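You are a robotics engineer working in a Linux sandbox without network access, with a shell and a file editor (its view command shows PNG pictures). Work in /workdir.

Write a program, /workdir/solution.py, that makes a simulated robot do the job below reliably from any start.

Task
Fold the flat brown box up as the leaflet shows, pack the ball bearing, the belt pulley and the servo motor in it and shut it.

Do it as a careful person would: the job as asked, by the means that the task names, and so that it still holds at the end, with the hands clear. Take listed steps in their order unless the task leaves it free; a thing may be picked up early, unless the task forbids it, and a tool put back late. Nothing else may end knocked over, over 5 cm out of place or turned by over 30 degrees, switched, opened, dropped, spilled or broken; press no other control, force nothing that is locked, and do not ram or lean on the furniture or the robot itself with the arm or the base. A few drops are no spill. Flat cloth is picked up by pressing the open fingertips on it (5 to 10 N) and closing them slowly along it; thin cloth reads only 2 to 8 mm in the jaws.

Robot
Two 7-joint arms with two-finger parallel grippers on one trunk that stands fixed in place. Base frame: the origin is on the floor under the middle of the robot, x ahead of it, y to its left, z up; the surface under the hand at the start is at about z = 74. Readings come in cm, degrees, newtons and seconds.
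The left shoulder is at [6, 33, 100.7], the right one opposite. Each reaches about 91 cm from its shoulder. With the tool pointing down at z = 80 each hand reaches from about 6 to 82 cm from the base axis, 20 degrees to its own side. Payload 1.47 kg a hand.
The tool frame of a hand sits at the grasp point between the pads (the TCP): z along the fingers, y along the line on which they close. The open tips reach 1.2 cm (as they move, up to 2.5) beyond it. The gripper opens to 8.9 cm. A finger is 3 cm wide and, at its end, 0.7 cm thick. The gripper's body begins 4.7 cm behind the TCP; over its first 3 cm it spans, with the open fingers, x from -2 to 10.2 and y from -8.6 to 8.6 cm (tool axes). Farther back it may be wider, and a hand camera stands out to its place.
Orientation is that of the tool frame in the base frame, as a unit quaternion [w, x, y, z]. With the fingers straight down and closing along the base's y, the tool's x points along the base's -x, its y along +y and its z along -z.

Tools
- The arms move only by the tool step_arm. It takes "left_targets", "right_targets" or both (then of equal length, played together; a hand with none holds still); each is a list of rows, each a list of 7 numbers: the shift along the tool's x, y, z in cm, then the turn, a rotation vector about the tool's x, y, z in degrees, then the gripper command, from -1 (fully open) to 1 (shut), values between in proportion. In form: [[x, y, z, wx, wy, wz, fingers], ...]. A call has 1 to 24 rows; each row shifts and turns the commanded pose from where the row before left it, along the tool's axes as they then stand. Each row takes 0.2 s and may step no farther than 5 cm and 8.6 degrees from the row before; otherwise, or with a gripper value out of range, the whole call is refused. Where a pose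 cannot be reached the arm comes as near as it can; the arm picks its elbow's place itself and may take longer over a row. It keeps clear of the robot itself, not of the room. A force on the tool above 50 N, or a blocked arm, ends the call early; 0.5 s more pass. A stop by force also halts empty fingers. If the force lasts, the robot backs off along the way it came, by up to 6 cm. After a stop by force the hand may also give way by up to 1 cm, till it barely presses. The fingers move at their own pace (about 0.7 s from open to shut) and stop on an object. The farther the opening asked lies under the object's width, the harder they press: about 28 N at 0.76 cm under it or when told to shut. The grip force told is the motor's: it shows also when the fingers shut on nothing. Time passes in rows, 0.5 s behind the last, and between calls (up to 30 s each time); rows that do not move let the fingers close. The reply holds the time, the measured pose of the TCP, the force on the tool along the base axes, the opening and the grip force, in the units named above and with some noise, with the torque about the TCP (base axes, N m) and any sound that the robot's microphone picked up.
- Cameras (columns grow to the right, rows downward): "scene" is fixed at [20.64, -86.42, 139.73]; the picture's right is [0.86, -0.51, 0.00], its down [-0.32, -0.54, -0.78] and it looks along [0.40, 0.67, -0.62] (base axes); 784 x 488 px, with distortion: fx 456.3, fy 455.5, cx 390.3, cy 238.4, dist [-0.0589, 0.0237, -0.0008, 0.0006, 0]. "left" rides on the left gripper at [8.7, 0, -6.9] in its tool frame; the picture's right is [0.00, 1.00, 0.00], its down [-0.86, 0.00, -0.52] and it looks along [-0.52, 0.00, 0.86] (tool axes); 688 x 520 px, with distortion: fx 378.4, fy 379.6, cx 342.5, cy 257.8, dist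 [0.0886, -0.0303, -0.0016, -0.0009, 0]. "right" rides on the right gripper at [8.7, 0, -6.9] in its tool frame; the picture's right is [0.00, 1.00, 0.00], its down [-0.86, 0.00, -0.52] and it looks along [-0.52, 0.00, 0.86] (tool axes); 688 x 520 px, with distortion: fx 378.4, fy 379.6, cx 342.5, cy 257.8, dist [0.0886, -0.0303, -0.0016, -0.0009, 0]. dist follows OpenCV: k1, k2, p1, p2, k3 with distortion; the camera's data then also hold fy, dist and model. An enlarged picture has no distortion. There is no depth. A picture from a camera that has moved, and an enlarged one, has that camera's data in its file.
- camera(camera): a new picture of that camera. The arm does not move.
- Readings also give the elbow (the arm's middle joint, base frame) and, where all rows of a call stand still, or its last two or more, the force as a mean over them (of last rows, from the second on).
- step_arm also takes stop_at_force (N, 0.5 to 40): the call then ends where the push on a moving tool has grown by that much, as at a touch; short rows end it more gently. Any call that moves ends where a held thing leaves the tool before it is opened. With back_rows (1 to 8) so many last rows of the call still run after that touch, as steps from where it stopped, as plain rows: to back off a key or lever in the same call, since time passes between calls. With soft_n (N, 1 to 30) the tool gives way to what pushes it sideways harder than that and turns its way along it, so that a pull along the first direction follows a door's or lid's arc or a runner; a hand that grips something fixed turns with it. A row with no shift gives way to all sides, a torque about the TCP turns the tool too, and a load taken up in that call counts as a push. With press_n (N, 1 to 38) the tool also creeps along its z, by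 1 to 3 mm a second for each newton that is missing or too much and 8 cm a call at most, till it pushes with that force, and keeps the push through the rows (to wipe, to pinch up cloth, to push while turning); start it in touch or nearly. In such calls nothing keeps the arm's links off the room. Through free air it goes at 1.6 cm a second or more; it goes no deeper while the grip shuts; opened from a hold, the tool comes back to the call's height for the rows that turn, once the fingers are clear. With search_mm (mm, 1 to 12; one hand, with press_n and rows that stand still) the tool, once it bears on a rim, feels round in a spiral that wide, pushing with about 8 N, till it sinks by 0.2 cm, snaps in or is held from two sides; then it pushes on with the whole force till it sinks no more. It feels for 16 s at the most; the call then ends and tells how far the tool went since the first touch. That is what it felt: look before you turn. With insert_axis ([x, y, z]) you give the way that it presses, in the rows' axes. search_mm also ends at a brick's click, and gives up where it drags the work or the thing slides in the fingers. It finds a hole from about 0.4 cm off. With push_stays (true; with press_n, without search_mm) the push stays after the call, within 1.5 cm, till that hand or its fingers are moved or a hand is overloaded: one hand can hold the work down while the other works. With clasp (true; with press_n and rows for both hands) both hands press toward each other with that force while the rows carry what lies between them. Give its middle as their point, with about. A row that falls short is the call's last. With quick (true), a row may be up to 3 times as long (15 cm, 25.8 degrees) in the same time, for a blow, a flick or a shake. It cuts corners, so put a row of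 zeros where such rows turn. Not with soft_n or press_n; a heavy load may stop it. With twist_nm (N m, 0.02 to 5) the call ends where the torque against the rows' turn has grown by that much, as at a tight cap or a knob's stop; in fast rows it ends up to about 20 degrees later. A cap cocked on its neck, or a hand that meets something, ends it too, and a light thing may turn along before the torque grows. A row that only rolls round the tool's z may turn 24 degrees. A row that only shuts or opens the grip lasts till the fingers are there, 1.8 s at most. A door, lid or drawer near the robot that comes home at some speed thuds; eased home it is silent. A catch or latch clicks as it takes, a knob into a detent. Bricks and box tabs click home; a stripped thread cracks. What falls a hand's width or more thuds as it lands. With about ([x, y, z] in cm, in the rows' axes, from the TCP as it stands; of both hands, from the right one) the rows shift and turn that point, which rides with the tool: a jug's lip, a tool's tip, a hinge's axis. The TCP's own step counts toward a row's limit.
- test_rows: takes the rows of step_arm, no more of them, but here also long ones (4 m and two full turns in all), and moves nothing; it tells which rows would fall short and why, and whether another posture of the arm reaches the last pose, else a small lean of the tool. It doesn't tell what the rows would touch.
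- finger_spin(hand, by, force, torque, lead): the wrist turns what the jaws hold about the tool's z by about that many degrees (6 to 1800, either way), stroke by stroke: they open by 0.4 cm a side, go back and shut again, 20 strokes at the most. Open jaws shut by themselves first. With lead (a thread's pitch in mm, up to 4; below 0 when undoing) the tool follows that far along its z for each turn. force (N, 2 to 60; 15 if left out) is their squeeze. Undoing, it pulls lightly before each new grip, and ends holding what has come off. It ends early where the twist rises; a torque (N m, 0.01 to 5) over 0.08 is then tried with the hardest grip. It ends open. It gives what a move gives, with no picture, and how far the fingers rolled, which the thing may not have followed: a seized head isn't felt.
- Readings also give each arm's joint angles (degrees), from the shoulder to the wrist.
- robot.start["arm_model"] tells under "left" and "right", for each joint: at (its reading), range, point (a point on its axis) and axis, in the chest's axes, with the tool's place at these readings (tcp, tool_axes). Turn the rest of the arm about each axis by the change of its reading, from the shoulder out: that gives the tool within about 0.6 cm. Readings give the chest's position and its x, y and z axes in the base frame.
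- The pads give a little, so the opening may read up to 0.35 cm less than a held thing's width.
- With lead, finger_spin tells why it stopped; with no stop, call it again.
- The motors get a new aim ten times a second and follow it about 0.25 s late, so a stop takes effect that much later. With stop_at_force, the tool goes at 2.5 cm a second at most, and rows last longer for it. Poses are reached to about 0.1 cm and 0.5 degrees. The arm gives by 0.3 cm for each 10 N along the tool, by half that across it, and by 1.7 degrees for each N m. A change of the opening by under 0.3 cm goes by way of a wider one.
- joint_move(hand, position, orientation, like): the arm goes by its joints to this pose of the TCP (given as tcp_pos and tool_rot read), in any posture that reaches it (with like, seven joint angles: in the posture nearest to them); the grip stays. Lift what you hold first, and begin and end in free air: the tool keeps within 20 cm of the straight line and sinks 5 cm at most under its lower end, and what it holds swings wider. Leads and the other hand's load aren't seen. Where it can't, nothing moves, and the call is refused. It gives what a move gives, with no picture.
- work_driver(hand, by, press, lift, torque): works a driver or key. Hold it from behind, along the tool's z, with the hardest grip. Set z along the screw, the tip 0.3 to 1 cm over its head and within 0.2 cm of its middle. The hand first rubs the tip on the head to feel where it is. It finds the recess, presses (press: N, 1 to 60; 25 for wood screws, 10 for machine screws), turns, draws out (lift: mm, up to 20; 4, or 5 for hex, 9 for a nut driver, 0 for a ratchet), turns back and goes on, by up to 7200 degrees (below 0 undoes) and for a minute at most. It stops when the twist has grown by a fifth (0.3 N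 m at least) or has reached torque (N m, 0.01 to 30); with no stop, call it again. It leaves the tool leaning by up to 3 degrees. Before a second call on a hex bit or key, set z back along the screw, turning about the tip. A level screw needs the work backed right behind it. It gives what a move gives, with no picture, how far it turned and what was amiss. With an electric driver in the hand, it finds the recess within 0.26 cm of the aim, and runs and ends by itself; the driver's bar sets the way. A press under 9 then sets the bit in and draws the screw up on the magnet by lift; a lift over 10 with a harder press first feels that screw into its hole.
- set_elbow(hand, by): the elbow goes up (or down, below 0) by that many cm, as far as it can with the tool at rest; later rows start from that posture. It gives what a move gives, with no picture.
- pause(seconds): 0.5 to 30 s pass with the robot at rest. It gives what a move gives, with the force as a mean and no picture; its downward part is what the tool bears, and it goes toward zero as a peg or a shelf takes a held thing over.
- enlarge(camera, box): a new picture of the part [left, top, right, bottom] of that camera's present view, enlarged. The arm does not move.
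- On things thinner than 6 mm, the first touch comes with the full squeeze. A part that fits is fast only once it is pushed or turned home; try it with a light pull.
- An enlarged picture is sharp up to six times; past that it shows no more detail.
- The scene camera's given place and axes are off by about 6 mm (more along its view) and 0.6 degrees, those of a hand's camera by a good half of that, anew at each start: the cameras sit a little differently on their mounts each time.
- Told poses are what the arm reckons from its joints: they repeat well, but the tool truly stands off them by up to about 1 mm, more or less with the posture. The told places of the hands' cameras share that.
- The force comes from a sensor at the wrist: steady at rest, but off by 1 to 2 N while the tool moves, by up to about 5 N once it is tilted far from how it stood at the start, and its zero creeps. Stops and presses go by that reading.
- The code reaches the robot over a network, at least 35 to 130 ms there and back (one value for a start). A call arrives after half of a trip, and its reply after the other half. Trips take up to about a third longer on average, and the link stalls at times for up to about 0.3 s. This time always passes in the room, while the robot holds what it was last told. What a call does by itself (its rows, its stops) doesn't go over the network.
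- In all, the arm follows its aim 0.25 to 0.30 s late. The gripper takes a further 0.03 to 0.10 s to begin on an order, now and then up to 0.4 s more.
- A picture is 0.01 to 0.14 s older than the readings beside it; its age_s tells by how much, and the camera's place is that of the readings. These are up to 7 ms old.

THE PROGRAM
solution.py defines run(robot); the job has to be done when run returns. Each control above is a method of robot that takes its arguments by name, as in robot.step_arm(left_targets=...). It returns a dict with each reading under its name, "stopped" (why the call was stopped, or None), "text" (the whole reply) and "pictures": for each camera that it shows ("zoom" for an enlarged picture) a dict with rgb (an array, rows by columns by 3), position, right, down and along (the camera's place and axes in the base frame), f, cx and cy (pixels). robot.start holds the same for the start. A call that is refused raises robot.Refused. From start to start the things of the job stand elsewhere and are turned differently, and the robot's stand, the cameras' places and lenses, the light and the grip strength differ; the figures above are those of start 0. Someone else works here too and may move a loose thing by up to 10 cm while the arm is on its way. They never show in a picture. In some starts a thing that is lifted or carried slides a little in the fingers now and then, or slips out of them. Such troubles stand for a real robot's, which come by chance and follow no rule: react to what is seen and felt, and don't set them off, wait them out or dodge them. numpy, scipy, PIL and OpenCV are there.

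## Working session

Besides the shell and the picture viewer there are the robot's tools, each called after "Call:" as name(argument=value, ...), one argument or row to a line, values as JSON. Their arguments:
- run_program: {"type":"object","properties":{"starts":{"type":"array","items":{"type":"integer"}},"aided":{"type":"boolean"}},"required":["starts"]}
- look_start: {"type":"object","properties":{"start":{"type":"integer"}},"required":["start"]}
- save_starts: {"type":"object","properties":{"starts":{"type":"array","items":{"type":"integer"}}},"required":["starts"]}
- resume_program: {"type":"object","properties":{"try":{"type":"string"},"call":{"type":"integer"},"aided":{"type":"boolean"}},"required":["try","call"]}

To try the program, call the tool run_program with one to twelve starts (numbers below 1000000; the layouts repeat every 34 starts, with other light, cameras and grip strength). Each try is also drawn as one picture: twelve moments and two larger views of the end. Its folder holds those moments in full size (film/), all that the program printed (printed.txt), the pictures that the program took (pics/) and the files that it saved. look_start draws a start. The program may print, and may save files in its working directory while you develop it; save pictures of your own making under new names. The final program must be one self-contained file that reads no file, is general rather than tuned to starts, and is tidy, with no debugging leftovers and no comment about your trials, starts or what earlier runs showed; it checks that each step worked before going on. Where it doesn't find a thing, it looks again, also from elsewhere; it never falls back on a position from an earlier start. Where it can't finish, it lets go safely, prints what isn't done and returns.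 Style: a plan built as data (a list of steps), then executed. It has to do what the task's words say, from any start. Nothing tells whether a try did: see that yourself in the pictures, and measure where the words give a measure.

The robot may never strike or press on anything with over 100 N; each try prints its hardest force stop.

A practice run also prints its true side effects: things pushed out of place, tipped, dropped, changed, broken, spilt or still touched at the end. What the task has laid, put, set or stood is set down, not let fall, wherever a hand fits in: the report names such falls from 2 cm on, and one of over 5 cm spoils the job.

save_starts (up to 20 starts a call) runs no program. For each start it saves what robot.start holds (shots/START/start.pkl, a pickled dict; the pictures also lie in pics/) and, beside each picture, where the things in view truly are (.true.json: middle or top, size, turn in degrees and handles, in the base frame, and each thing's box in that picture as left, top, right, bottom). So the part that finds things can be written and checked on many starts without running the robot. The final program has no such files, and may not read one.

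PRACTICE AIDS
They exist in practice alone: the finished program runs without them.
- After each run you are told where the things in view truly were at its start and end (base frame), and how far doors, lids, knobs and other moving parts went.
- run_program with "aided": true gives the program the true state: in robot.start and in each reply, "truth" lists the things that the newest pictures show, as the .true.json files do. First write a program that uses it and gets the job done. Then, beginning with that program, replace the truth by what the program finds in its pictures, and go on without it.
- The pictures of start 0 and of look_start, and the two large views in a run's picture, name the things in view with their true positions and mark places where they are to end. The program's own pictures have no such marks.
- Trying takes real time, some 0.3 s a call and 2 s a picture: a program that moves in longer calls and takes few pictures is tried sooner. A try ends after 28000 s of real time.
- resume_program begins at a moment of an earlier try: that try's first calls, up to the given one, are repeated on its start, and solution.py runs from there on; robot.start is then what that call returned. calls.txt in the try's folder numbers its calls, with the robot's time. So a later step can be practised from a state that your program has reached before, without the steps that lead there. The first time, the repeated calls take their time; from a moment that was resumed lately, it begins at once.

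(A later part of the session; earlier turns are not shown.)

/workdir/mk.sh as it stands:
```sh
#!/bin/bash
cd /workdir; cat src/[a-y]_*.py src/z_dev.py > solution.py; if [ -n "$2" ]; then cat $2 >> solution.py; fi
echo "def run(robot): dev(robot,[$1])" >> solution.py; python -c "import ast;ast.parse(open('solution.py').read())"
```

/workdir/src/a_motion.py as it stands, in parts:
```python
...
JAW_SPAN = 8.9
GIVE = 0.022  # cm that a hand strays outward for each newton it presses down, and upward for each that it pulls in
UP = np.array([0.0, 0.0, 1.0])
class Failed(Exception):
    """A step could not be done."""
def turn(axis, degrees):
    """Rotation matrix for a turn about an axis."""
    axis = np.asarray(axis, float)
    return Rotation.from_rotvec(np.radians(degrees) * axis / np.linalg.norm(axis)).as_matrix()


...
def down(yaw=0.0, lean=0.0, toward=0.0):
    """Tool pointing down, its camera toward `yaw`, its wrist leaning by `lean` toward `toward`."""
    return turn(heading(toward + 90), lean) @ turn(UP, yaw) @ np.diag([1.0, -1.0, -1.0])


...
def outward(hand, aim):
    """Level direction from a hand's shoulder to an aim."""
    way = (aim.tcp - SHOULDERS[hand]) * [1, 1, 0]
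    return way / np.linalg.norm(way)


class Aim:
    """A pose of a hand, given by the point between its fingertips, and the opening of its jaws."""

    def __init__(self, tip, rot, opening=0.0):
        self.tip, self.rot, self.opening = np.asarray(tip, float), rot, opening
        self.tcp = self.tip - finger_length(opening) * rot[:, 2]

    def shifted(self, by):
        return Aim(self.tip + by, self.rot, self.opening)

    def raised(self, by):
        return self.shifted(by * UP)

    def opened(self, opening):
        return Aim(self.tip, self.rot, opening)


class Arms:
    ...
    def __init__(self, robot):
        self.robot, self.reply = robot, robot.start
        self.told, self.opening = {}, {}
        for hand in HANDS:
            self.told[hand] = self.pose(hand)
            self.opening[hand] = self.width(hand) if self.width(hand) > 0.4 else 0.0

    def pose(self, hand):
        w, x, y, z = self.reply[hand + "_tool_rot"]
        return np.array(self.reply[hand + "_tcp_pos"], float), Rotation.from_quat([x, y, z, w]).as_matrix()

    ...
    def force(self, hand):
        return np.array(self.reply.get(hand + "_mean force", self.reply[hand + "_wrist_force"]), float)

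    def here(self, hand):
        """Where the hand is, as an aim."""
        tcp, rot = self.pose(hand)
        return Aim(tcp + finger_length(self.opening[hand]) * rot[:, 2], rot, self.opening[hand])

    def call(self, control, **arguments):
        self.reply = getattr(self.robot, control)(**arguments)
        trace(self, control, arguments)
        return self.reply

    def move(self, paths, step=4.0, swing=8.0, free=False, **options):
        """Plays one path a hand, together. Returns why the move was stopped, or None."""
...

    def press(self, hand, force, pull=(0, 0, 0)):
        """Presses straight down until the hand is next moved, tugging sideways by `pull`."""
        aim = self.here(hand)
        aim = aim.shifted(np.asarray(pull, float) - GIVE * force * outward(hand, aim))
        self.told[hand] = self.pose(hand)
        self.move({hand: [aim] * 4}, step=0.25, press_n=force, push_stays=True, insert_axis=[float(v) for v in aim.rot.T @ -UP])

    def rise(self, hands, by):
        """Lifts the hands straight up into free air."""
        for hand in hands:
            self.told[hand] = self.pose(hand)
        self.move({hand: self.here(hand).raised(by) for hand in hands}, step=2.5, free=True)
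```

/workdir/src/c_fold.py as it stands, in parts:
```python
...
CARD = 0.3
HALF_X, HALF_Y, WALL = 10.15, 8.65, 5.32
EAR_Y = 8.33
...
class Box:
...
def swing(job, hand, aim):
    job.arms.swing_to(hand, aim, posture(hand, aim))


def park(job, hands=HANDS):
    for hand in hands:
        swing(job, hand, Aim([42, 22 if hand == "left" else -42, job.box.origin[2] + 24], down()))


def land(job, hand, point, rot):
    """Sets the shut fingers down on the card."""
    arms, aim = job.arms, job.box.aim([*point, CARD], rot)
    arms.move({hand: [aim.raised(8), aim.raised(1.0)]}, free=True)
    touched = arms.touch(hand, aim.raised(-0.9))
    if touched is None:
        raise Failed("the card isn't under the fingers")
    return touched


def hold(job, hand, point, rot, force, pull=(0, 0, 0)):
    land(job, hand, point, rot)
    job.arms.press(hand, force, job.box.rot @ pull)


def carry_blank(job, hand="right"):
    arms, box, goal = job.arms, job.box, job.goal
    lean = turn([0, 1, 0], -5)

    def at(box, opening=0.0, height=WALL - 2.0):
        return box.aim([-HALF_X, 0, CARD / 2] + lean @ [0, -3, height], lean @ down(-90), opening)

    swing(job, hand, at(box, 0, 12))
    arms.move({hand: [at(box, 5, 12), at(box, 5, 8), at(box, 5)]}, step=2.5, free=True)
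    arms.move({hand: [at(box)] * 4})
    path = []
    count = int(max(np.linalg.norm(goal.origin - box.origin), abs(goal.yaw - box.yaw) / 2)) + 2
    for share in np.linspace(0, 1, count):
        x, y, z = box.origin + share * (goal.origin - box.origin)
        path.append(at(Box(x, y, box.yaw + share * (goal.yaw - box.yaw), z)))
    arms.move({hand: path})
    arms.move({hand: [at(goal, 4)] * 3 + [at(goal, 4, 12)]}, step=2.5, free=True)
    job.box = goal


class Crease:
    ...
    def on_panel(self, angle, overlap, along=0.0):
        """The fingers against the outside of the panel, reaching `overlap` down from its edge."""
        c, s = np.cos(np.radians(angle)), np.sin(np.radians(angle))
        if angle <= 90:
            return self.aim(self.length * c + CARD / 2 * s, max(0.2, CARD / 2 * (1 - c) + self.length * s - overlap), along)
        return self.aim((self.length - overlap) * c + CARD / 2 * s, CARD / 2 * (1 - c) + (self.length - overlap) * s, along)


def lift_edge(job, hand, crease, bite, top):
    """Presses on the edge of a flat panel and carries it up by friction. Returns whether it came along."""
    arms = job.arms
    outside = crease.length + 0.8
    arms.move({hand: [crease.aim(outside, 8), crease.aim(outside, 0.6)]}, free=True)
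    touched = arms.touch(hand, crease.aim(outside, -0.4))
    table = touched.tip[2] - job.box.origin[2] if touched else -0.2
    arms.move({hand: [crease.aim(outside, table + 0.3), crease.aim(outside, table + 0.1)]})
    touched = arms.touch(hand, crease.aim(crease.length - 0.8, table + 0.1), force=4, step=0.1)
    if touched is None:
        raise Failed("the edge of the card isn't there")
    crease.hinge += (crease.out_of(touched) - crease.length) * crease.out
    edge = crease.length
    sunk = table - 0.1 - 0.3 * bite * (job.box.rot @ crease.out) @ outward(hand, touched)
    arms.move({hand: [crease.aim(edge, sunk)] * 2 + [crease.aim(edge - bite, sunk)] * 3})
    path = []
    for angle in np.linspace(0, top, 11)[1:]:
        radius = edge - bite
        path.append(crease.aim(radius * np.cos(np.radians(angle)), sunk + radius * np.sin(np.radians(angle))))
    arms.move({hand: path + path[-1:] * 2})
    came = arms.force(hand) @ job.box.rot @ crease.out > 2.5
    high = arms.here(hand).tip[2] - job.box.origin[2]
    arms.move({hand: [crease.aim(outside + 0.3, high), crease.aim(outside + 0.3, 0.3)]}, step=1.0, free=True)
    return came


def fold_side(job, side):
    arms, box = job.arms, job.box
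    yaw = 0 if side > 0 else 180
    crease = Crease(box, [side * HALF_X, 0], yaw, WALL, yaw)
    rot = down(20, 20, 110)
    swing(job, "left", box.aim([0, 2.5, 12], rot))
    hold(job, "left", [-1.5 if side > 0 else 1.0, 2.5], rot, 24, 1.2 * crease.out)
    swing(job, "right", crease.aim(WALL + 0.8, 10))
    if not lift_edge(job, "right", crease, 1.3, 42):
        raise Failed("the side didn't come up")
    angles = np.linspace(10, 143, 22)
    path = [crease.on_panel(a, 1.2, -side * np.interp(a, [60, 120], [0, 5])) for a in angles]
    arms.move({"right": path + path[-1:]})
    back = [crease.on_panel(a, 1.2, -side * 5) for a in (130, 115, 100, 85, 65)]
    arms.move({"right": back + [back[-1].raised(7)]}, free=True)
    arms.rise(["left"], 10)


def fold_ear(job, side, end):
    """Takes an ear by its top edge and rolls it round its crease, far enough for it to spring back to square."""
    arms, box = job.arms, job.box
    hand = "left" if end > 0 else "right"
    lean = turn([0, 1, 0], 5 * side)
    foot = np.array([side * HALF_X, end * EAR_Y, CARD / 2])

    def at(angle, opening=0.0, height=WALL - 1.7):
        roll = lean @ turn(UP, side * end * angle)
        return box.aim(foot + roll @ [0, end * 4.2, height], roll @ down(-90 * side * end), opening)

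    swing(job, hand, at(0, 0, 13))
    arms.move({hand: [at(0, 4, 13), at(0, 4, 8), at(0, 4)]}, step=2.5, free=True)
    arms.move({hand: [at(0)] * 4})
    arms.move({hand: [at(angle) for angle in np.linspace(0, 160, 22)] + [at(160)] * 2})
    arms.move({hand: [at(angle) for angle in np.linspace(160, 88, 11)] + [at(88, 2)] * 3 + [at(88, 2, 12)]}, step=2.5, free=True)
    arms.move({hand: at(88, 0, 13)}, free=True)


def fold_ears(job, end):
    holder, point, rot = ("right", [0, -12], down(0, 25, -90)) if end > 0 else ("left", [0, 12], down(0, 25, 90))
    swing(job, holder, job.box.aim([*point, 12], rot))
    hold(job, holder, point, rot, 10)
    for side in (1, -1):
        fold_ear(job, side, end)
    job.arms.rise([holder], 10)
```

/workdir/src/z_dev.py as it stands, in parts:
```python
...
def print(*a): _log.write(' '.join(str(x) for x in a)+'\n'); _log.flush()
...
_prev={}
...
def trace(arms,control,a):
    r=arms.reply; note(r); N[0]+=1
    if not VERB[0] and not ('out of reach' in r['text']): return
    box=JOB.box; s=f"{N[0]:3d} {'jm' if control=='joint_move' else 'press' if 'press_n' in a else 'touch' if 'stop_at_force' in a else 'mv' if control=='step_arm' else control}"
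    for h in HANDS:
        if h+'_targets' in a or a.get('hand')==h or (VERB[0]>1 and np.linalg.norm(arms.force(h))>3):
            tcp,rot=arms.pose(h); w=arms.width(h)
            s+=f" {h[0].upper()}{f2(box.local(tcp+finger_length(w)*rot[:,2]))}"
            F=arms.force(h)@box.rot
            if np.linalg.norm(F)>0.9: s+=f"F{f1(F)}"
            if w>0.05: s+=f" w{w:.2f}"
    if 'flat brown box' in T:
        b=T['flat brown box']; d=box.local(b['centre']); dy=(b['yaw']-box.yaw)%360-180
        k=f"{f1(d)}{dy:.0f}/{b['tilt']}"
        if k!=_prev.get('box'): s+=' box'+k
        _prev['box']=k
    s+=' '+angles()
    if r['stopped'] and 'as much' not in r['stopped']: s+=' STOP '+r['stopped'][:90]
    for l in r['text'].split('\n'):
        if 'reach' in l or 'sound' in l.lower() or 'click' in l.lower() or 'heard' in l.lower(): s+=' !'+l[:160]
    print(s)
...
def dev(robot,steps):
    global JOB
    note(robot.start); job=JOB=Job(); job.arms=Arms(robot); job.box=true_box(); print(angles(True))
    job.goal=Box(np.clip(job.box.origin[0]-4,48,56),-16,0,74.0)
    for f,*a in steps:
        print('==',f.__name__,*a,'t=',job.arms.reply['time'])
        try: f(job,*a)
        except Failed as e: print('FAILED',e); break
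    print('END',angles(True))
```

```bash
cd /workdir; ./lg
```

```text
/workdir/runs/023_start4/

== park t= 0.0
  1 jm L[-17.38 32.38 25.29] w8.88 box[0.0 0.0 0.1]0/0 
  2 jm R[-12.97 -31.51 25.27] w8.88 
== fold_side -1 t= 7.7
  3 jm L[-0.18 2.85 13.18]F[-1.1 -0.7 -0.3] w8.88 
  4 mv L[1.12 2.57 1.40]F[-1.0 -0.8 -0.3] 
  5 touch L[0.99 2.63 0.49]F[-0.8 -0.8 0.4] 
  6 press L[0.93 2.65 0.39]F[7.3 -1.0 22.6] box[-0.1 -0.0 0.1]0/0 
  7 jm L[0.91 2.65 0.39]F[6.3 -1.0 23.7] R[-17.80 0.04 11.24] w8.88 
  8 mv L[0.90 2.65 0.39]F[6.6 -0.5 24.1] R[-17.79 -0.05 0.60] 
  9 touch L[0.90 2.65 0.39]F[6.3 -0.4 24.1] R[-17.80 0.07 0.02] 
 10 mv L[0.90 2.65 0.39]F[6.1 -0.6 24.4] R[-17.73 -0.04 0.10] 
 11 touch L[0.89 2.65 0.39]F[6.2 -0.4 24.2] R[-17.06 -0.04 0.12] 
 12 mv L[0.90 2.66 0.39]F[7.3 -0.9 23.3] R[-17.04 0.05 0.15]F[-22.0 -2.4 10.1] 
 13 mv L[1.15 2.68 0.41]F[9.6 -0.6 23.3] R[-16.03 -0.05 2.75]F[-23.9 -2.5 8.3] box[0.2 0.0 0.1]0/0 Sn=29
 14 mv L[1.13 2.67 0.41]F[8.1 -0.2 24.5] R[-18.19 0.01 0.26] Sn=9
 15 mv L[1.10 2.67 0.41]F[8.2 -0.0 24.2] R[-8.59 -4.97 3.00]F[-5.0 0.9 4.7] box[0.1 0.0 0.1]0/0 Sn=137 Efn=-5 Ebn=-5
 16 mv L[1.09 2.67 0.41]F[7.9 0.4 24.5] R[-14.09 -5.00 10.74] Sn=70 Efn=-1 Ebn=-1
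 17 mv L[-0.28 2.64 7.77]F[-1.4 -0.7 -0.2] box[-0.8 0.1 0.1]1/0 Sn=69
== relocate t= 41.5
== carry_blank t= 41.5
 18 jm R[-11.21 -3.00 12.14] box[0.0 0.0 0.1]0/0 
 19 mv R[-10.48 -3.03 3.38] w5.04 
 20 mv R[-10.26 -2.92 3.61]F[0.7 -0.1 2.1] w0.29 box[0.2 0.2 0.1]0/0 Sn=84
 21 mv R[-13.16 -8.30 3.58]F[0.2 1.4 2.8] w0.32 box[-2.9 -4.7 0.1]3/0 
 22 mv R[-13.95 -8.46 12.13] w4.00 Sn=70
== relocate t= 55.1
== fold_side 1 t= 55.1
 23 jm L[-0.01 2.55 11.98]F[-1.3 -0.9 -0.4] box[0.0 0.0 0.1]0/0 
 24 mv L[-1.37 2.45 1.35]F[-0.8 -0.5 -0.1] 
 25 touch L[-1.46 2.44 0.51]F[-1.0 -0.6 0.4] 
 26 press L[-0.70 2.28 0.50]F[-12.7 5.0 29.4] box[0.7 -0.2 0.1]0/0  STOP stopped in row 6 (left hand): the force on the tool passed its limit at 50 N (the readings
 27 jm L[-0.63 2.17 0.52]F[-1.2 -0.1 2.8] R[17.77 0.06 10.09] w4.00 
 28 mv L[-0.63 2.17 0.52]F[-1.1 0.0 2.9] R[17.71 -0.03 0.51] 
 29 touch R[17.82 -0.03 -0.01]F[-0.3 -0.2 0.9] 
 30 mv R[17.74 0.01 0.10] 
 31 touch R[16.21 0.04 0.12] box[-0.7 -0.4 0.1]1/0 Sn=69
FAILED the edge of the card isn't there
END Sn=69 Efn=-1 Ebn=-1
```

```bash
cd /workdir; python - <<'E'
s=open('src/a_motion.py').read()
a=s.index('    def press(')
s=s[:a]+'''    def press(self, hand, force, pull=(0, 0, 0)):
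        """From a touch, presses straight down until the hand is next moved, tugging sideways by `pull`."""
        aim = self.here(hand)
        self.strain[hand] = np.asarray(pull, float) - GIVE * force * outward(hand, aim) - 0.04 * force * UP
        aim = aim.shifted(self.strain[hand])
        self.move({hand: aim}, step=0.4)
        self.move({hand: [aim] * 4}, press_n=force, push_stays=True, insert_axis=[float(v) for v in aim.rot.T @ -UP])

    def rise(self, hand, by):
        """Eases off whatever the hand presses on and lifts it into free air."""
        self.told[hand] = self.pose(hand)
        eased = self.here(hand).shifted(-self.strain.pop(hand, np.zeros(3)))
        self.move({hand: [eased, eased, eased.raised(by)]}, step=2.5, free=True)
'''
s=s.replace("self.told, self.opening = {}, {}","self.told, self.opening, self.strain = {}, {}, {}")
open('src/a_motion.py','w').write(s)
s=open('src/c_fold.py').read()
s=s.replace('arms.rise(["left"], 10)','arms.rise("left", 10)').replace('job.arms.rise([holder], 10)','job.arms.rise(holder, 10)')
a=s.index('    sunk = table'); b=s.index('    path = []\n    for angle in np.linspace(0, top')
s=s[:a]+'''    out = job.box.rot @ crease.out
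    sunk = table - 0.1 - 0.02 * push * out @ outward(hand, touched)
    bite = push / 25
    arms.move({hand: [crease.aim(edge, sunk)] + [crease.aim(edge - bite, sunk)] * 3})
    bite += np.clip((push - arms.force(hand) @ out) / 15, 0, 0.8)
    arms.move({hand: [crease.aim(edge - bite, sunk)] * 3})
'''+s[b:]
s=s.replace("def lift_edge(job, hand, crease, bite, top)","def lift_edge(job, hand, crease, push, top)").replace("crease, 1.3, 42)","crease, 17, 45)").replace("1.2 * crease.out","1.0 * crease.out").replace("np.linspace(10, 143, 22)","np.linspace(10, 153, 22)").replace("(130, 115, 100, 85, 65)","(140, 125, 110, 95, 80, 65)")
open('src/c_fold.py','w').write(s)
E
./mk.sh "(park,),(fold_side,-1),(relocate,),(carry_blank,),(relocate,),(fold_side,1),(relocate,),(fold_ears,1),(relocate,),(fold_ears,-1)"
```

```text
(no output)
```

Call:
run_program(
  starts=[4],
  aided=true,
)

```text
start 4: the program crashed; ended at 63 s after 30 calls; force stops 1, the hardest at 50 N; side effects: spares box is still touched; picture: runs/024_start4/film.png
truly, at the start (base frame, cm): flat brown box middle [57.1, -11.5, 74.1], turned 176.0 degrees; ball bearing middle [64.2, 15.6, 74.9], turned -74.0 degrees; flat brown box inside top [57.1, -11.7, 74.3], turned 176.0 degrees; belt pulley middle [65.1, 25.3, 74.9], turned 76.0 degrees; servo motor middle [56.3, 15.7, 74.9], turned 77.0 degrees; flat brown box back wall middle [56.2, -22.8, 74.1], turned to -0.0 degrees (shut 90.0, open 0.0); flat brown box right back ear middle [43.5, -21.7, 74.1], turned to 0.0 degrees (shut 90.0, open 0.0); flat brown box right side middle [44.3, -10.5, 74.1], turned to 0.0 degrees (shut 90.0, open 0.0); flat brown box lid middle [55.4, -33.6, 74.1], turned to 0.0 degrees (shut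 90.0, open 0.0); flat brown box right lid wing middle [43.6, -33.0, 74.1], turned to 0.0 degrees (shut 90.0, open 0.0); flat brown box left back ear middle [69.0, -23.7, 74.1], turned to 0.0 degrees (shut 90.0, open 0.0); flat brown box front wall middle [57.9, -0.2, 74.1], turned to -0.0 degrees (shut 90.0, open 0.0); flat brown box right front ear middle [45.2, 0.7, 74.1], turned to -0.0 degrees (shut 90.0, open 0.0); flat brown box left side middle [69.9, -12.5, 74.1], turned to 0.0 degrees (shut 90.0, open 0.0); flat brown box wall top middle [58.2, 2.8, 74.1], turned to -0.0 degrees (shut 90.0, open 0.0); flat brown box left lid wing middle [67.1, -34.8, 74.1], turned to 0.0 degrees (shut 90.0, open 0.0)
truly, at the end (base frame, cm): flat brown box middle [58.2, -12.0, 74.1], turned 176.0 degrees; ball bearing middle [64.2, 15.6, 74.9], turned -74.0 degrees; flat brown box inside top [58.2, -12.2, 74.3], turned 176.0 degrees; belt pulley middle [65.1, 25.3, 74.9], turned 76.0 degrees; servo motor middle [56.3, 15.7, 74.9], turned 77.0 degrees; flat brown box front wall middle [59.1, -0.7, 74.2], turned to 0.1 degrees (shut 90.0, open 0.0); flat brown box wall top middle [59.3, 2.3, 74.2], turned to -0.0 degrees (shut 90.0, open 0.0); flat brown box right side middle [45.5, -11.1, 74.6], turned to 9.5 degrees (shut 90.0, open 0.0); flat brown box right front ear middle [46.3, 0.1, 74.6], turned to 0.1 degrees (shut 90.0, open 0.0); flat brown box inner wall middle [59.5, 5.2, 74.2], turned to -0.0 degrees (shut 90.0, open 0.0); flat brown box right back ear middle [44.7, -22.3, 74.6], turned to 0.2 degrees (shut 90.0, open 0.0); flat brown box back wall middle [57.4, -23.3, 74.1], turned to 0.0 degrees (shut 90.0, open 0.0); flat brown box left side middle [71.0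, -13.0, 74.2], turned to 0.1 degrees (shut 90.0, open 0.0); flat brown box left front ear middle [71.8, -1.7, 74.2], turned to 0.1 degrees (shut 90.0, open 0.0); flat brown box right lid wing middle [44.9, -33.6, 74.2], turned to 0.0 degrees (shut 90.0, open 0.0); flat brown box left back ear middle [70.2, -24.2, 74.2], turned to 0.1 degrees (shut 90.0, open 0.0)
truly, parts that move: flat brown box back wall turns from 90 (shut) to 0 (open) degrees: -0 at the start, -0 to -0 on the way, 0 at the end; flat brown box right back ear turns from 90 (shut) to 0 (open) degrees: 0 at the start, 0 to 0.2 on the way, 0.2 at the end; flat brown box right side turns from 90 (shut) to 0 (open) degrees: 0 at the start, 0 to 30.1 on the way, 9.5 at the end; flat brown box lid turns from 90 (shut) to 0 (open) degrees: 0 at the start, 0 to 0 on the way, -0 at the end; flat brown box right lid wing turns from 90 (shut) to 0 (open) degrees: 0 at the start, 0 to 0 on the way, 0 at the end; flat brown box left back ear turns from 90 (shut) to 0 (open) degrees: 0 at the start, 0 to 0.1 on the way, 0.1 at the end; flat brown box front wall turns from 90 (shut) to 0 (open) degrees: -0 at the start, -0 to 0.3 on the way, 0.1 at the end; flat brown box right front ear turns from 90 (shut) to 0 (open) degrees: -0 at the start, -0 to 0.1 on the way, 0.1 at the end
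Traceback (most recent call last):
  File "solution.py", line 372, in run
    def run(robot): dev(robot,[(park,),(fold_side,-1),(relocate,),(carry_blank,),(relocate,),(fold_side,1),(relocate,),(fold_ears,1),(relocate,),(fold_ears,-1)])
                    ~~~^^^^^^^^^^^^^^^^^^^^^^^^^^^^^^^^^^^^^^^^^^^^^^^^^^^^^^^^^^^^^^^^^^^^^^^^^^^^^^^^^^^^^^^^^^^^^^^^^^^^^^^^^^^^^^^^^^^^^^^^^^^^^^^^^^^^^^^^^^
  File "solution.py", line 369, in dev
    try: f(job,*a)
         ~^^^^^^^^
  File "solution.py", line 280, in fold_side
    swing(job, "right", crease.aim(WALL + 0.8, 10))
    ~~~~~^^^^^^^^^^^^^^^^^^^^^^^^^^^^^^^^^^^^^^^^^^
  File "solution.py", line 179, in swing
    job.arms.swing_to(hand, aim, posture(hand, aim))
    ~~~~~~~~~~~~~~~~~^^^^^^^^^^^^^^^^^^^^^^^^^^^^^^^
  File "solution.py", line 123, in swing_to
    self.call("joint_move", hand=hand, position=[float(value) for value in aim.tcp],
    ~~~~~~~~~^^^^^^^^^^^^^^^^^^^^^^^^^^^^^^^^^^^^^^^^^^^^^^^^^^^^^^^^^^^^^^^^^^^^^^^
  File "solution.py", line 85, in call
    self.reply = getattr(self.robot, control)(**arguments)
                 ~~~~~~~~~~~~~~~~~~~~~~~~~~~~^^^^^^^^^^^^^
Refused: it found no way there; nothing moved
```

```bash
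cd /workdir; ./lg
```

```text
/workdir/runs/024_start4/

== park t= 0.0
  1 jm L[-17.38 32.38 25.29] w8.88 box[0.0 0.0 0.1]0/0 
  2 jm R[-12.97 -31.51 25.27] w8.88 
== fold_side -1 t= 7.7
  3 jm L[-0.18 2.85 13.18]F[-1.1 -0.7 -0.3] w8.88 
  4 mv L[1.12 2.57 1.40]F[-1.0 -0.8 -0.3] 
  5 touch L[0.99 2.63 0.49]F[-0.8 -0.8 0.4] 
  6 mv L[0.14 2.82 0.41]F[3.4 -1.0 9.5] box[-0.5 0.1 0.1]0/0 
  7 press L[0.09 2.82 0.36]F[-4.5 4.3 21.4] 
  8 jm L[0.10 2.80 0.37]F[-5.9 5.0 23.7] R[-17.82 0.04 11.31] w8.88 
  9 mv L[0.10 2.80 0.37]F[-5.8 5.0 23.7] R[-17.77 -0.06 0.58] 
 10 touch L[0.10 2.80 0.37]F[-5.5 4.7 23.4] R[-17.82 0.01 -0.00] 
 11 mv L[0.12 2.80 0.37]F[-5.6 4.9 23.6] R[-17.66 0.03 0.08] 
 12 touch L[0.12 2.80 0.37]F[-4.8 4.6 23.4] R[-17.45 -0.01 0.10] 
 13 mv L[0.28 2.72 0.38]F[-3.2 3.7 22.8] R[-17.26 -0.06 0.10]F[-8.7 -1.0 4.1] box[-0.3 -0.0 0.1]0/0 
 14 mv L[0.45 2.65 0.40]F[0.6 2.1 21.9] R[-16.97 -0.10 0.01]F[-13.3 -1.1 4.9] box[0.0 0.0 0.1]0/0 
 15 mv L[0.72 2.68 0.39]F[3.0 1.2 23.1] R[-15.95 -0.18 2.76]F[-15.2 -3.1 3.5] box[0.3 -0.1 0.1]0/0 Sn=30
 16 mv L[0.72 2.68 0.39]F[2.7 1.2 23.6] R[-18.53 -0.05 0.28] Sn=9
 17 mv L[0.71 2.67 0.39]F[2.7 1.1 23.6] R[-8.48 -4.96 2.12] Sn=10
 18 mv L[0.71 2.67 0.39]F[2.8 1.2 23.6] R[-14.48 -4.98 10.70] 
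 19 mv L[0.96 2.46 0.52]F[-2.0 -0.0 3.0] box[0.5 -0.2 0.1]0/0  STOP stopped in row 3 (left hand): the force on the tool passed its limit at 50 N (the readings
== relocate t= 41.7
== carry_blank t= 41.7
 20 jm L[0.45 2.63 0.52]F[-1.7 -0.3 3.0] R[-11.19 -2.98 12.11] box[0.0 0.0 0.1]0/0 
 21 mv L[0.45 2.63 0.52]F[-1.7 -0.0 3.0] R[-10.47 -2.94 3.45] w5.04 
 22 mv L[0.45 2.63 0.52]F[-1.5 -0.3 3.0] R[-10.33 -3.04 3.45] 
 23 mv L[0.45 2.63 0.52]F[-1.4 -0.1 3.1] R[-14.33 -8.38 3.43] 
 24 mv L[0.45 2.63 0.52]F[-1.3 -0.4 3.1] R[-15.11 -8.45 12.12] w4.00 
== relocate t= 55.5
== fold_side 1 t= 55.5
 25 jm L[0.02 2.52 12.00]F[-0.8 -0.8 -0.5] 
 26 mv L[-1.54 2.47 1.30] 
 27 touch L[-1.43 2.46 0.56]F[-0.7 -1.0 0.8] 
 28 mv L[-0.88 2.59 0.37]F[-5.8 1.3 12.2] box[0.5 -0.2 0.1]0/0 
 29 press L[-0.74 2.56 0.30]F[-8.9 3.1 20.7] w0.07 box[0.6 -0.3 0.1]0/0 
```

```bash
cd /workdir; python - <<'E'
s=open('src/a_motion.py').read()
a=s.index('    def press(')
s=s[:a]+'''    def press(self, hand, force, pull=(0, 0, 0)):
        """From a touch, presses straight down until the hand is next moved, tugging sideways by `pull`."""
        aim = self.here(hand)
        aim = aim.shifted(np.asarray(pull, float) - GIVE * force * outward(hand, aim))
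        self.move({hand: [aim] * 4}, step=0.25, press_n=force, push_stays=True,
                  insert_axis=[float(value) for value in aim.rot.T @ -UP])

    def rise(self, hand, by):
        """Lifts the hand straight up into free air."""
        self.told[hand] = self.pose(hand)
        self.move({hand: self.here(hand).raised(by)}, step=2.5, free=True)

    def route(self, hand, aim, height):
        """A path to the aim by way of a safe height, the wrist turning the way that its joint allows."""
        start = self.here(hand)
        twist = wrist_turn(hand, aim) - wrist_turn(hand, start)
        tilt = Rotation.from_matrix(turn(UP, -twist) @ aim.rot @ start.rot.T).as_rotvec()
        first, last = (end.raised(max(0.0, height - end.tip[2])) for end in (start, aim))
        count = int(max(abs(twist) / 40, 1)) + 1
        return [Aim(first.tip + share * (last.tip - first.tip),
                    turn(UP, share * twist) @ Rotation.from_rotvec(share * tilt).as_matrix() @ start.rot, aim.opening)
                for share in np.linspace(0, 1, count + 1)] + [aim]

    def travel(self, aims, height):
        """Takes the hands through free air to their aims."""
        self.told.update({hand: self.pose(hand) for hand in aims})
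        stopped = self.move({hand: self.route(hand, aim, height) for hand, aim in aims.items()}, free=True)
        if stopped or any(np.linalg.norm(self.here(hand).tip - aim.tip) > 1.0 for hand, aim in aims.items()):
            raise Failed("a hand didn't get where it should")
'''
s=s.replace("self.told, self.opening, self.strain = {}, {}, {}","self.told, self.opening = {}, {}").replace("GIVE = 0.022  # cm that a hand strays outward for each newton it presses down, and upward for each that it pulls in","GIVE = 0.038  # cm that a hand strays outward for each newton it presses down")
s=s.replace('''class Aim:''','''def bearing_of(vector):
    return np.degrees(np.arctan2(vector[1], vector[0]))


def wrist_turn(hand, aim):
    """The tool's yaw, counted so that the wrist never has to turn the camera through the direction of its shoulder."""
    azimuth = bearing_of(outward(hand, aim))
    return azimuth + (bearing_of(aim.rot[:, 0]) - azimuth + 180) % 360 - 180


class Aim:''')
open('src/a_motion.py','w').write(s)
s=open('src/c_fold.py').read()
s=s.replace('''    arms.move({hand: [aim.raised(8), aim.raised(1.0)]}, free=True)
''','''    travel(job, hand, aim.raised(1.0))
''')
s=s.replace('''def park(job''','''def travel(job, hand, aim, height=10):
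    job.arms.travel({hand: aim}, job.box.origin[2] + height)


def park(job''')
s=s.replace('''    swing(job, hand, at(box, 0, 12))
    arms.move({hand: [at(box, 5, 12), at(box, 5, 8), at(box, 5)]}, step=2.5, free=True)
''','''    travel(job, hand, at(box, 5))
''')
s=s.replace('''    arms.move({hand: [crease.aim(outside, 8), crease.aim(outside, 0.6)]}, free=True)
''','''    travel(job, hand, crease.aim(outside, 0.6))
''')
s=s.replace('''    swing(job, "left", box.aim([0, 2.5, 12], rot))
''','''    travel(job, "right", crease.aim(WALL + 0.8, 3))
''').replace('''    swing(job, "right", crease.aim(WALL + 0.8, 10))
''','').replace("1.0 * crease.out","0.65 * crease.out")
s=s.replace('''    travel(job, hand, crease.aim(outside, 0.6))
''','''    travel(job, hand, crease.aim(outside, 0.6), 0)
''')
s=s.replace('''crease.on_panel(a, 1.2, -side * np.interp(a, [60, 120], [0, 5])) for a in angles]''','''crease.on_panel(a, np.interp(a, [10, 60], [0.7, 1.2]), -side * np.interp(a, [60, 120], [0, 5]))
            .shifted(-np.interp(a, [35, 75], [0.7, 0]) * box.rot @ crease.out) for a in angles]
    path = path[:1] + path''')
s=s.replace('''    swing(job, hand, at(0, 0, 13))
    arms.move({hand: [at(0, 4, 13), at(0, 4, 8), at(0, 4)]}, step=2.5, free=True)
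''','''    travel(job, hand, at(0, 5))
''').replace('''    arms.move({hand: at(88, 0, 13)}, free=True)
''','').replace('''    swing(job, holder, job.box.aim([*point, 12], rot))
''','''    travel(job, "left" if end > 0 else "right", job.box.aim([0, end * 14, 12], down(0)))
''').replace('''    job.arms.rise(holder, 10)''','''    travel(job, "left" if end > 0 else "right", job.box.aim([0, end * 16, 12], down(0)))
    job.arms.rise(holder, 10)''')
s=s.replace('''    arms.rise("left", 10)
''','''    arms.rise("left", 10)
    travel(job, "left", box.aim([-5, 22, 14], down(0)))
''')
open('src/c_fold.py','w').write(s)
s=open('src/z_dev.py').read()
s=s.replace("r['stopped'][:90]","r['stopped'][:250]").replace("or (VERB[0]>1 and np.linalg.norm(arms.force(h))>3):","or (VERB[0]>1 and np.linalg.norm(arms.force(h))>3 and np.linalg.norm(arms.force(h)-_prev.get(h,0))>2.5):").replace("            F=arms.force(h)@box.rot","            F=arms.force(h)@box.rot; _prev[h]=arms.force(h)").replace(">0.9: s+=",">1.6: s+=").replace("except Failed as e","except (Failed,robot.Refused) as e")
open('src/z_dev.py','w').write(s)
E
./mk.sh "(park,),(fold_side,-1),(relocate,),(carry_blank,),(relocate,),(fold_side,1),(relocate,),(fold_ears,1),(relocate,),(fold_ears,-1)"
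```

```text
(no output)
```

Call:
run_program(
  starts=[4],
  aided=true,
)

```text
start 4: the program ran to its end; ended at 124 s after 49 calls; force stops 0; side effects: spares box back is still touched; picture: runs/025_start4/film.png
truly, at the start (base frame, cm): flat brown box middle [57.1, -11.5, 74.1], turned 176.0 degrees; ball bearing middle [64.2, 15.6, 74.9], turned -74.0 degrees; flat brown box inside top [57.1, -11.7, 74.3], turned 176.0 degrees; belt pulley middle [65.1, 25.3, 74.9], turned 76.0 degrees; servo motor middle [56.3, 15.7, 74.9], turned 77.0 degrees; flat brown box back wall middle [56.2, -22.8, 74.1], turned to -0.0 degrees (shut 90.0, open 0.0); flat brown box right back ear middle [43.5, -21.7, 74.1], turned to 0.0 degrees (shut 90.0, open 0.0); flat brown box right side middle [44.3, -10.5, 74.1], turned to 0.0 degrees (shut 90.0, open 0.0); flat brown box lid middle [55.4, -33.6, 74.1], turned to 0.0 degrees (shut 90.0, open 0.0); flat brown box right lid wing middle [43.6, -33.0, 74.1], turned to 0.0 degrees (shut 90.0, open 0.0); flat brown box left back ear middle [69.0, -23.7, 74.1], turned to 0.0 degrees (shut 90.0, open 0.0); flat brown box front wall middle [57.9, -0.2, 74.1], turned to -0.0 degrees (shut 90.0, open 0.0); flat brown box right front ear middle [45.2, 0.7, 74.1], turned to -0.0 degrees (shut 90.0, open 0.0); flat brown box left side middle [69.9, -12.5, 74.1], turned to 0.0 degrees (shut 90.0, open 0.0); flat brown box wall top middle [58.2, 2.8, 74.1], turned to -0.0 degrees (shut 90.0, open 0.0); flat brown box left lid wing middle [67.1, -34.8, 74.1], turned to 0.0 degrees (shut 90.0, open 0.0)
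truly, at the end (base frame, cm): flat brown box middle [52.9, -16.0, 74.1], turned -180.0 degrees; ball bearing middle [64.2, 15.6, 74.9], turned -74.0 degrees; flat brown box inside top [52.9, -16.1, 74.3], turned -180.0 degrees; belt pulley middle [65.1, 25.3, 74.9], turned 76.0 degrees; servo motor middle [56.3, 15.7, 74.9], turned 77.0 degrees; flat brown box back wall middle [53.0, -27.3, 74.1], turned to -0.0 degrees (shut 90.0, open 0.0); flat brown box left front ear middle [61.3, -6.9, 77.6], turned to 76.4 degrees (shut 90.0, open 0.0); flat brown box left side middle [64.0, -15.9, 76.6], turned to 69.6 degrees (shut 90.0, open 0.0); flat brown box lid middle [53.0, -38.1, 74.2], turned to 0.1 degrees (shut 90.0, open 0.0); flat brown box left back ear middle [64.1, -27.2, 76.6], turned to -0.7 degrees (shut 90.0, open 0.0); flat brown box right back ear middle [41.7, -27.2, 76.6], turned to -6.1 degrees (shut 90.0, open 0.0); flat brown box front wall middle [52.9, -4.6, 74.2], turned to 0.0 degrees (shut 90.0, open 0.0); flat brown box wall top middle [52.9, -1.7, 74.2], turned to -0.0 degrees (shut 90.0, open 0.0); flat brown box right lid wing middle [41.2, -38.5, 74.2], turned to 0.0 degrees (shut 90.0, open 0.0); flat brown box left lid wing middle [64.8, -38.4, 74.2], turned to 0.0 degrees (shut 90.0, open 0.0); flat brown box inner wall middle [52.9, 1.3, 74.2], turned to -0.0 degrees (shut 90.0, open 0.0)
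truly, parts that move: flat brown box back wall turns from 90 (shut) to 0 (open) degrees: -0 at the start, -0 to 0.1 on the way, -0 at the end; flat brown box right back ear turns from 90 (shut) to 0 (open) degrees: 0 at the start, -18.8 to 0.1 on the way, -6.1 at the end; flat brown box right side turns from 90 (shut) to 0 (open) degrees: 0 at the start, 0 to 144 on the way, 72.8 at the end; flat brown box lid turns from 90 (shut) to 0 (open) degrees: 0 at the start, -0.1 to 0.1 on the way, 0.1 at the end; flat brown box right lid wing turns from 90 (shut) to 0 (open) degrees: 0 at the start, 0 to 0 on the way, 0 at the end; flat brown box left back ear turns from 90 (shut) to 0 (open) degrees: 0 at the start, -8.1 to 0.1 on the way, -0.7 at the end; flat brown box front wall turns from 90 (shut) to 0 (open) degrees: -0 at the start, -0 to -0 on the way, 0 at the end; flat brown box right front ear turns from 90 (shut) to 0 (open) degrees: -0 at the start, -18.8 to 0.1 on the way, -6 at the end
```

```bash
cd /workdir; ./lg
```

```text
/workdir/runs/025_start4/

== park t= 0.0
  1 jm L[-17.36 32.35 25.28] w8.88 box[0.0 0.0 0.1]0/0 
  2 jm R[-12.98 -31.52 25.29] w8.88 
== fold_side -1 t= 7.7
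  3 mv R[-17.43 -2.44 11.28] 
  4 mv R[-17.89 -0.04 3.00] 
  5 mv L[1.02 2.45 1.33] 
  6 touch L[1.06 2.45 0.49] 
  7 press L[0.98 2.50 0.40]F[6.7 -2.4 22.5] box[-0.1 -0.0 0.1]0/0 
  8 mv R[-17.83 -0.04 0.62] 
  9 touch R[-17.73 0.05 -0.02] 
 10 mv R[-17.74 0.01 0.13] 
 11 touch R[-17.07 -0.06 0.10] 
 12 mv R[-17.06 0.05 0.11]F[-11.6 -0.8 5.7] 
 13 mv R[-17.05 0.04 0.11]F[-17.9 -2.1 9.1] 
 14 mv R[-16.05 -0.02 2.98]F[-21.8 -2.2 8.6] box[-0.0 0.1 0.1]0/0 Sn=33
 15 mv R[-18.19 0.09 0.24] Sn=11
 16 mv R[-8.30 -5.02 2.65]F[-9.5 -0.2 11.2] Sn=144 Efn=-19 Ebn=-19
 17 mv R[-14.15 -5.07 10.75] Sn=73 Efn=-6 Ebn=-6
 18 mv L[0.01 2.72 7.90] box[-0.7 0.3 0.1]0/0 
 19 mv L[-5.06 22.02 14.02] 
== relocate t= 49.0
== carry_blank t= 49.0
 20 mv R[-11.38 -3.82 10.33] w5.04 box[0.0 0.0 0.1]0/0 
 21 mv R[-10.44 -3.06 3.44] w5.04 
 22 mv R[-10.38 -2.95 3.54] w0.29 box[0.1 0.0 0.1]0/0 Sn=85
 23 mv R[-13.13 -8.65 3.52]F[0.6 1.1 2.7] w0.29 box[-2.9 -4.9 0.2]4/0 
 24 mv R[-13.87 -8.80 12.08] w4.00 box[-3.0 -5.0 0.1]4/0 Sn=73
== relocate t= 63.8
== fold_side 1 t= 63.8
 25 mv R[17.72 -0.09 2.99] box[0.0 0.0 0.1]0/0 
 26 mv L[-1.47 2.51 1.24] 
 27 touch L[-1.46 2.50 0.50] box[0.1 0.0 0.1]0/0 
 28 press L[-1.46 2.52 0.36]F[-8.4 1.4 22.9] 
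 29 mv R[17.75 0.03 0.62] 
 30 touch R[17.72 0.04 0.01] 
 31 mv R[17.84 0.01 0.10] 
 32 touch L[-1.43 2.51 0.36]F[-8.8 2.3 25.4] R[17.02 -0.01 0.12]F[1.8 -0.2 0.6] 
 33 mv R[17.02 0.01 -0.00]F[11.8 1.4 1.3] 
 34 mv R[16.93 -0.11 0.07]F[16.5 0.6 0.2] box[0.0 0.0 0.1]0/0 Sf=1
 35 mv R[15.68 -0.21 3.47]F[13.9 -0.8 5.7] box[0.0 -0.1 0.1]0/0 Sf=40
 36 mv R[18.19 -0.03 0.23] Sf=16
 37 mv R[8.49 -4.84 2.98]F[3.8 1.1 8.6] Sf=139 Eff=-8 Ebf=-8
 38 mv R[14.07 -5.04 10.62] Sf=71 Eff=-1 Ebf=-1
 39 mv L[-1.39 3.01 8.53] box[0.0 0.0 0.1]0/0 
 40 mv L[-4.94 21.98 13.94] 
== relocate t= 102.3
== fold_ears 1 t= 102.3
 41 mv L[-0.07 13.99 11.91] 
 42 mv R[-0.02 -11.87 1.49] 
 43 touch R[-0.09 -11.97 0.47] 
 44 press R[-0.10 -11.99 0.37]F[1.2 1.2 9.4] 
 45 mv L[10.47 12.54 3.78] w4.96 
 46 mv L[10.54 12.62 3.73]F[1.7 1.1 0.9] w0.32 Sf=85 Eff=0
 47 mv L[7.88 4.87 3.93]F[-1.0 -2.4 1.8] w0.29 box[-0.1 0.0 0.1]0/0 Sf=86 Eff=145 !left hand out of reach, approached as far as the arm can: row 21 (row 21: the arm is stretched; short by 0.8 cm and 8.0 degrees)
 48 mv L[7.89 4.86 3.92]F[0.6 -3.4 1.5] w0.29 box[-0.2 0.0 0.1]0/0 Eff=146 !left hand out of reach, approached as far as the arm can: row 1 (row 1: the arm is stretched; short by 0.6 cm and 6.0 degrees)
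 49 mv L[7.87 5.10 6.00] w5.04 Sf=70 Eff=76 !left hand out of reach, approached as far as the arm can: row 1 (row 1: the arm is stretched; short by 1.0 cm and 0.0 degrees)
FAILED a hand didn't get where it should
END Sf=70 Sn=73 Eff=76 Efn=-6 Ebf=-1 Ebn=-6
```

```bash
cd /workdir; cat > dev/x.py <<'E'
def eartest(job):
    arms,box=job.arms,job.box; side=end=1; hand='right'
    hold(job,'left',[-4,17],down(0,25,90),10)
    lean = turn([0, 1, 0], 5 * side)
    foot = np.array([side * HALF_X, end * EAR_Y, CARD / 2])
    def at(angle, opening=0.0, height=WALL - 1.7):
        roll = lean @ turn(UP, side * end * angle)
        return box.aim(foot + roll @ [0, end * 4.2, height], roll @ down(-90 * side * end), opening)
    travel(job,hand,at(0,5)); a=0
    for peak,wait in ((120,0),(120,0),(120,0),(120,10),(120,25),(160,0),(160,0),(160,10)):
        print('peak',peak,wait)
        arms.move({hand:[at(a)]*4+[at(x) for x in np.linspace(a,peak,12)]})
        if wait: arms.call('pause',seconds=wait)
        a=T['left front ear']['now']*0.57-5
        arms.move({hand:[at(x) for x in np.linspace(peak,a,8)]+[at(a,6)]*5})
E
./mk.sh "(eartest,)" dev/x.py
```

```text
(no output)
```

Call:
resume_program(
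  try="025_start4",
  call=40,
  aided=true,
)

```text
start 4: the program ran to its end; ended at 233 s after 25 calls; force stops 0; side effects: spares box inner is still touched; picture: runs/026_start4/film.png
truly, at the start (base frame, cm): flat brown box middle [57.1, -11.5, 74.1], turned 176.0 degrees; ball bearing middle [64.2, 15.6, 74.9], turned -74.0 degrees; flat brown box inside top [57.1, -11.7, 74.3], turned 176.0 degrees; belt pulley middle [65.1, 25.3, 74.9], turned 76.0 degrees; servo motor middle [56.3, 15.7, 74.9], turned 77.0 degrees; flat brown box back wall middle [56.2, -22.8, 74.1], turned to -0.0 degrees (shut 90.0, open 0.0); flat brown box right back ear middle [43.5, -21.7, 74.1], turned to 0.0 degrees (shut 90.0, open 0.0); flat brown box right side middle [44.3, -10.5, 74.1], turned to 0.0 degrees (shut 90.0, open 0.0); flat brown box lid middle [55.4, -33.6, 74.1], turned to 0.0 degrees (shut 90.0, open 0.0); flat brown box right lid wing middle [43.6, -33.0, 74.1], turned to 0.0 degrees (shut 90.0, open 0.0); flat brown box left back ear middle [69.0, -23.7, 74.1], turned to 0.0 degrees (shut 90.0, open 0.0); flat brown box front wall middle [57.9, -0.2, 74.1], turned to -0.0 degrees (shut 90.0, open 0.0); flat brown box right front ear middle [45.2, 0.7, 74.1], turned to -0.0 degrees (shut 90.0, open 0.0); flat brown box left side middle [69.9, -12.5, 74.1], turned to 0.0 degrees (shut 90.0, open 0.0); flat brown box wall top middle [58.2, 2.8, 74.1], turned to -0.0 degrees (shut 90.0, open 0.0); flat brown box left lid wing middle [67.1, -34.8, 74.1], turned to 0.0 degrees (shut 90.0, open 0.0)
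truly, at the end (base frame, cm): flat brown box middle [53.5, -16.0, 74.2], turned -179.0 degrees; ball bearing middle [64.2, 15.6, 74.9], turned -74.0 degrees; flat brown box inside top [53.5, -16.2, 74.4], turned -179.0 degrees; belt pulley middle [65.1, 25.3, 74.9], turned 76.0 degrees; servo motor middle [56.3, 15.7, 74.9], turned 77.0 degrees; flat brown box left front ear middle [61.6, -7.6, 77.7], turned to 88.5 degrees (shut 90.0, open 0.0); flat brown box inner wall middle [53.3, 1.2, 74.1], turned to 0.5 degrees (shut 90.0, open 0.0); flat brown box wall top middle [53.3, -1.7, 74.1], turned to 0.6 degrees (shut 90.0, open 0.0); flat brown box front wall middle [53.4, -4.7, 74.2], turned to -1.4 degrees (shut 90.0, open 0.0); flat brown box right front ear middle [42.2, -4.9, 76.7], turned to -4.9 degrees (shut 90.0, open 0.0); flat brown box left side middle [64.5, -16.0, 76.7], turned to 71.6 degrees (shut 90.0, open 0.0); flat brown box right side middle [42.5, -16.2, 76.8], turned to 72.8 degrees (shut 90.0, open 0.0); flat brown box left back ear middle [64.6, -27.2, 76.7], turned to -0.6 degrees (shut 90.0, open 0.0); flat brown box back wall middle [53.6, -27.4, 74.2], turned to 0.2 degrees (shut 90.0, open 0.0); flat brown box right back ear middle [42.4, -27.4, 76.6], turned to -6.0 degrees (shut 90.0, open 0.0); box leaflet middle [88.2, -16.7, 87.3], turned -91.0 degrees
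truly, parts that move: flat brown box back wall turns from 90 (shut) to 0 (open) degrees: -0 at the start, -2.6 to 0.4 on the way, 0.2 at the end; flat brown box right back ear turns from 90 (shut) to 0 (open) degrees: 0 at the start, -18.8 to 0.1 on the way, -6 at the end; flat brown box right side turns from 90 (shut) to 0 (open) degrees: 0 at the start, 0 to 144 on the way, 72.8 at the end; flat brown box lid turns from 90 (shut) to 0 (open) degrees: 0 at the start, -0.1 to 0 on the way, -0 at the end; flat brown box right lid wing turns from 90 (shut) to 0 (open) degrees: 0 at the start, 0 to 0 on the way, 0 at the end; flat brown box left back ear turns from 90 (shut) to 0 (open) degrees: 0 at the start, -8.1 to 0.1 on the way, -0.6 at the end; flat brown box front wall turns from 90 (shut) to 0 (open) degrees: -0 at the start, -1.6 to 4 on the way, -1.4 at the end; flat brown box right front ear turns from 90 (shut) to 0 (open) degrees: -0 at the start, -18.8 to 0.1 on the way, -4.9 at the end
```

```bash
cd /workdir; ./lg
```

```text
/workdir/runs/026_start4/
Sf=71 Eff=-1 Efn=-6 Ebf=-1
== eartest t= 102.3
  1 mv L[-4.04 16.99 1.27] box[0.0 0.0 0.1]0/0 Sn=73
  2 touch L[-4.01 17.03 0.52] box[0.0 0.0 0.2]0/0 
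  3 press L[-4.03 17.03 0.43]F[1.3 -1.8 8.8] 
  4 mv R[10.45 12.59 3.91] w4.96 Ebn=-6
peak 120 0
  5 mv R[6.40 7.31 3.98] w0.32 box[-0.1 0.0 0.2]0/0 Sf=85 Eff=104
  6 mv R[6.81 6.17 3.95]F[2.0 0.2 -0.6] w0.29 Eff=120
  7 mv R[6.64 10.10 4.03] w6.00 box[-0.1 0.0 0.2]-1/0 Sf=72 Eff=64
peak 120 0
  8 mv L[-4.07 17.07 0.42]F[-0.7 -0.9 10.6] R[6.82 6.13 4.14]F[-0.3 -2.4 2.7] w0.32 box[0.0 0.0 1.1]0/5 Sf=74 Eff=121 FW=3 WT=1 IW=1 BW=-2
  9 mv R[6.66 10.07 4.02] w5.96 box[-0.2 -0.1 0.2]-1/0 Sf=72 Eff=66 FW=-2 IW=0 BW=0
peak 120 0
 10 mv R[6.87 6.13 4.06]F[-0.2 -2.4 1.4] w0.32 box[0.1 0.0 1.1]0/5 Sf=74 Eff=121 FW=3 IW=1 BW=-2
 11 mv R[6.68 10.04 4.07] w5.96 box[-0.1 -0.1 0.2]-1/0 Sf=72 Eff=67 FW=-1 IW=0 BW=0
peak 120 10
 12 mv R[6.89 6.14 4.06]F[0.0 -1.9 1.6] w0.32 box[0.1 0.0 1.1]0/5 Sf=74 Sn=72 Eff=121 FW=3 IW=1 BW=-2
 13 pause box[0.1 0.0 1.0]0/5 
 14 mv R[6.73 10.07 4.05] w5.96 box[-0.1 -0.1 0.2]-1/0 Sf=72 Eff=67 FW=-1 IW=0 BW=0
peak 120 25
 15 mv R[6.93 6.15 4.04]F[0.2 -2.7 1.6] w0.32 box[0.2 0.0 1.1]0/5 Sf=74 Eff=121 FW=3 IW=1 BW=-2
 16 pause Eff=120 Efn=-5
 17 mv R[6.78 10.06 4.02] w5.96 box[-0.1 -0.2 0.2]-1/0 Sf=72 Eff=67 FW=-1 IW=0 BW=0
peak 160 0
 18 mv R[8.32 4.62 4.15]F[0.0 -3.1 4.7] w0.32 box[0.2 0.0 1.9]0/8 Sf=78 Sn=74 Eff=148 FW=3 WT=3 IW=2 BW=-2
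 19 mv R[9.13 4.28 4.10]F[0.1 -2.4 4.3] w0.32 box[0.3 0.1 2.1]0/9 Sf=80 Sn=76 Eff=160 FW=4 IW=3
 20 mv R[6.33 8.54 4.04] w5.96 box[0.2 -0.1 0.2]0/0 Sf=72 Sn=73 Eff=86 FW=-1 WT=1 IW=0 BW=0
peak 160 0
 21 mv R[9.19 4.24 4.16]F[-1.5 -3.6 5.1] w0.32 box[0.4 0.2 2.4]1/10 Sf=80 Sn=78 Eff=160 FW=4 WT=3 IW=3 BW=-3
 22 mv R[6.31 8.61 4.04] w5.96 box[0.3 -0.1 0.2]0/0 Sf=72 Sn=73 Eff=88 FW=-2 WT=1 IW=1 BW=0
peak 160 10
 23 mv R[9.22 4.30 4.13]F[-0.7 -3.5 5.2] w0.32 box[0.4 0.2 2.3]1/10 Sf=80 Sn=80 Eff=160 FW=4 WT=3 IW=3 BW=-3
 24 pause box[0.5 0.2 2.3]1/10 
 25 mv R[6.37 8.62 4.10] w6.00 box[0.4 0.0 0.2]1/0 Sf=72 Sn=73 Eff=88 FW=-1 WT=1 IW=0 BW=0
END Sf=72 Sn=73 Eff=88 Efn=-5 Ebf=-1 Ebn=-6 FW=-1 WT=1
```

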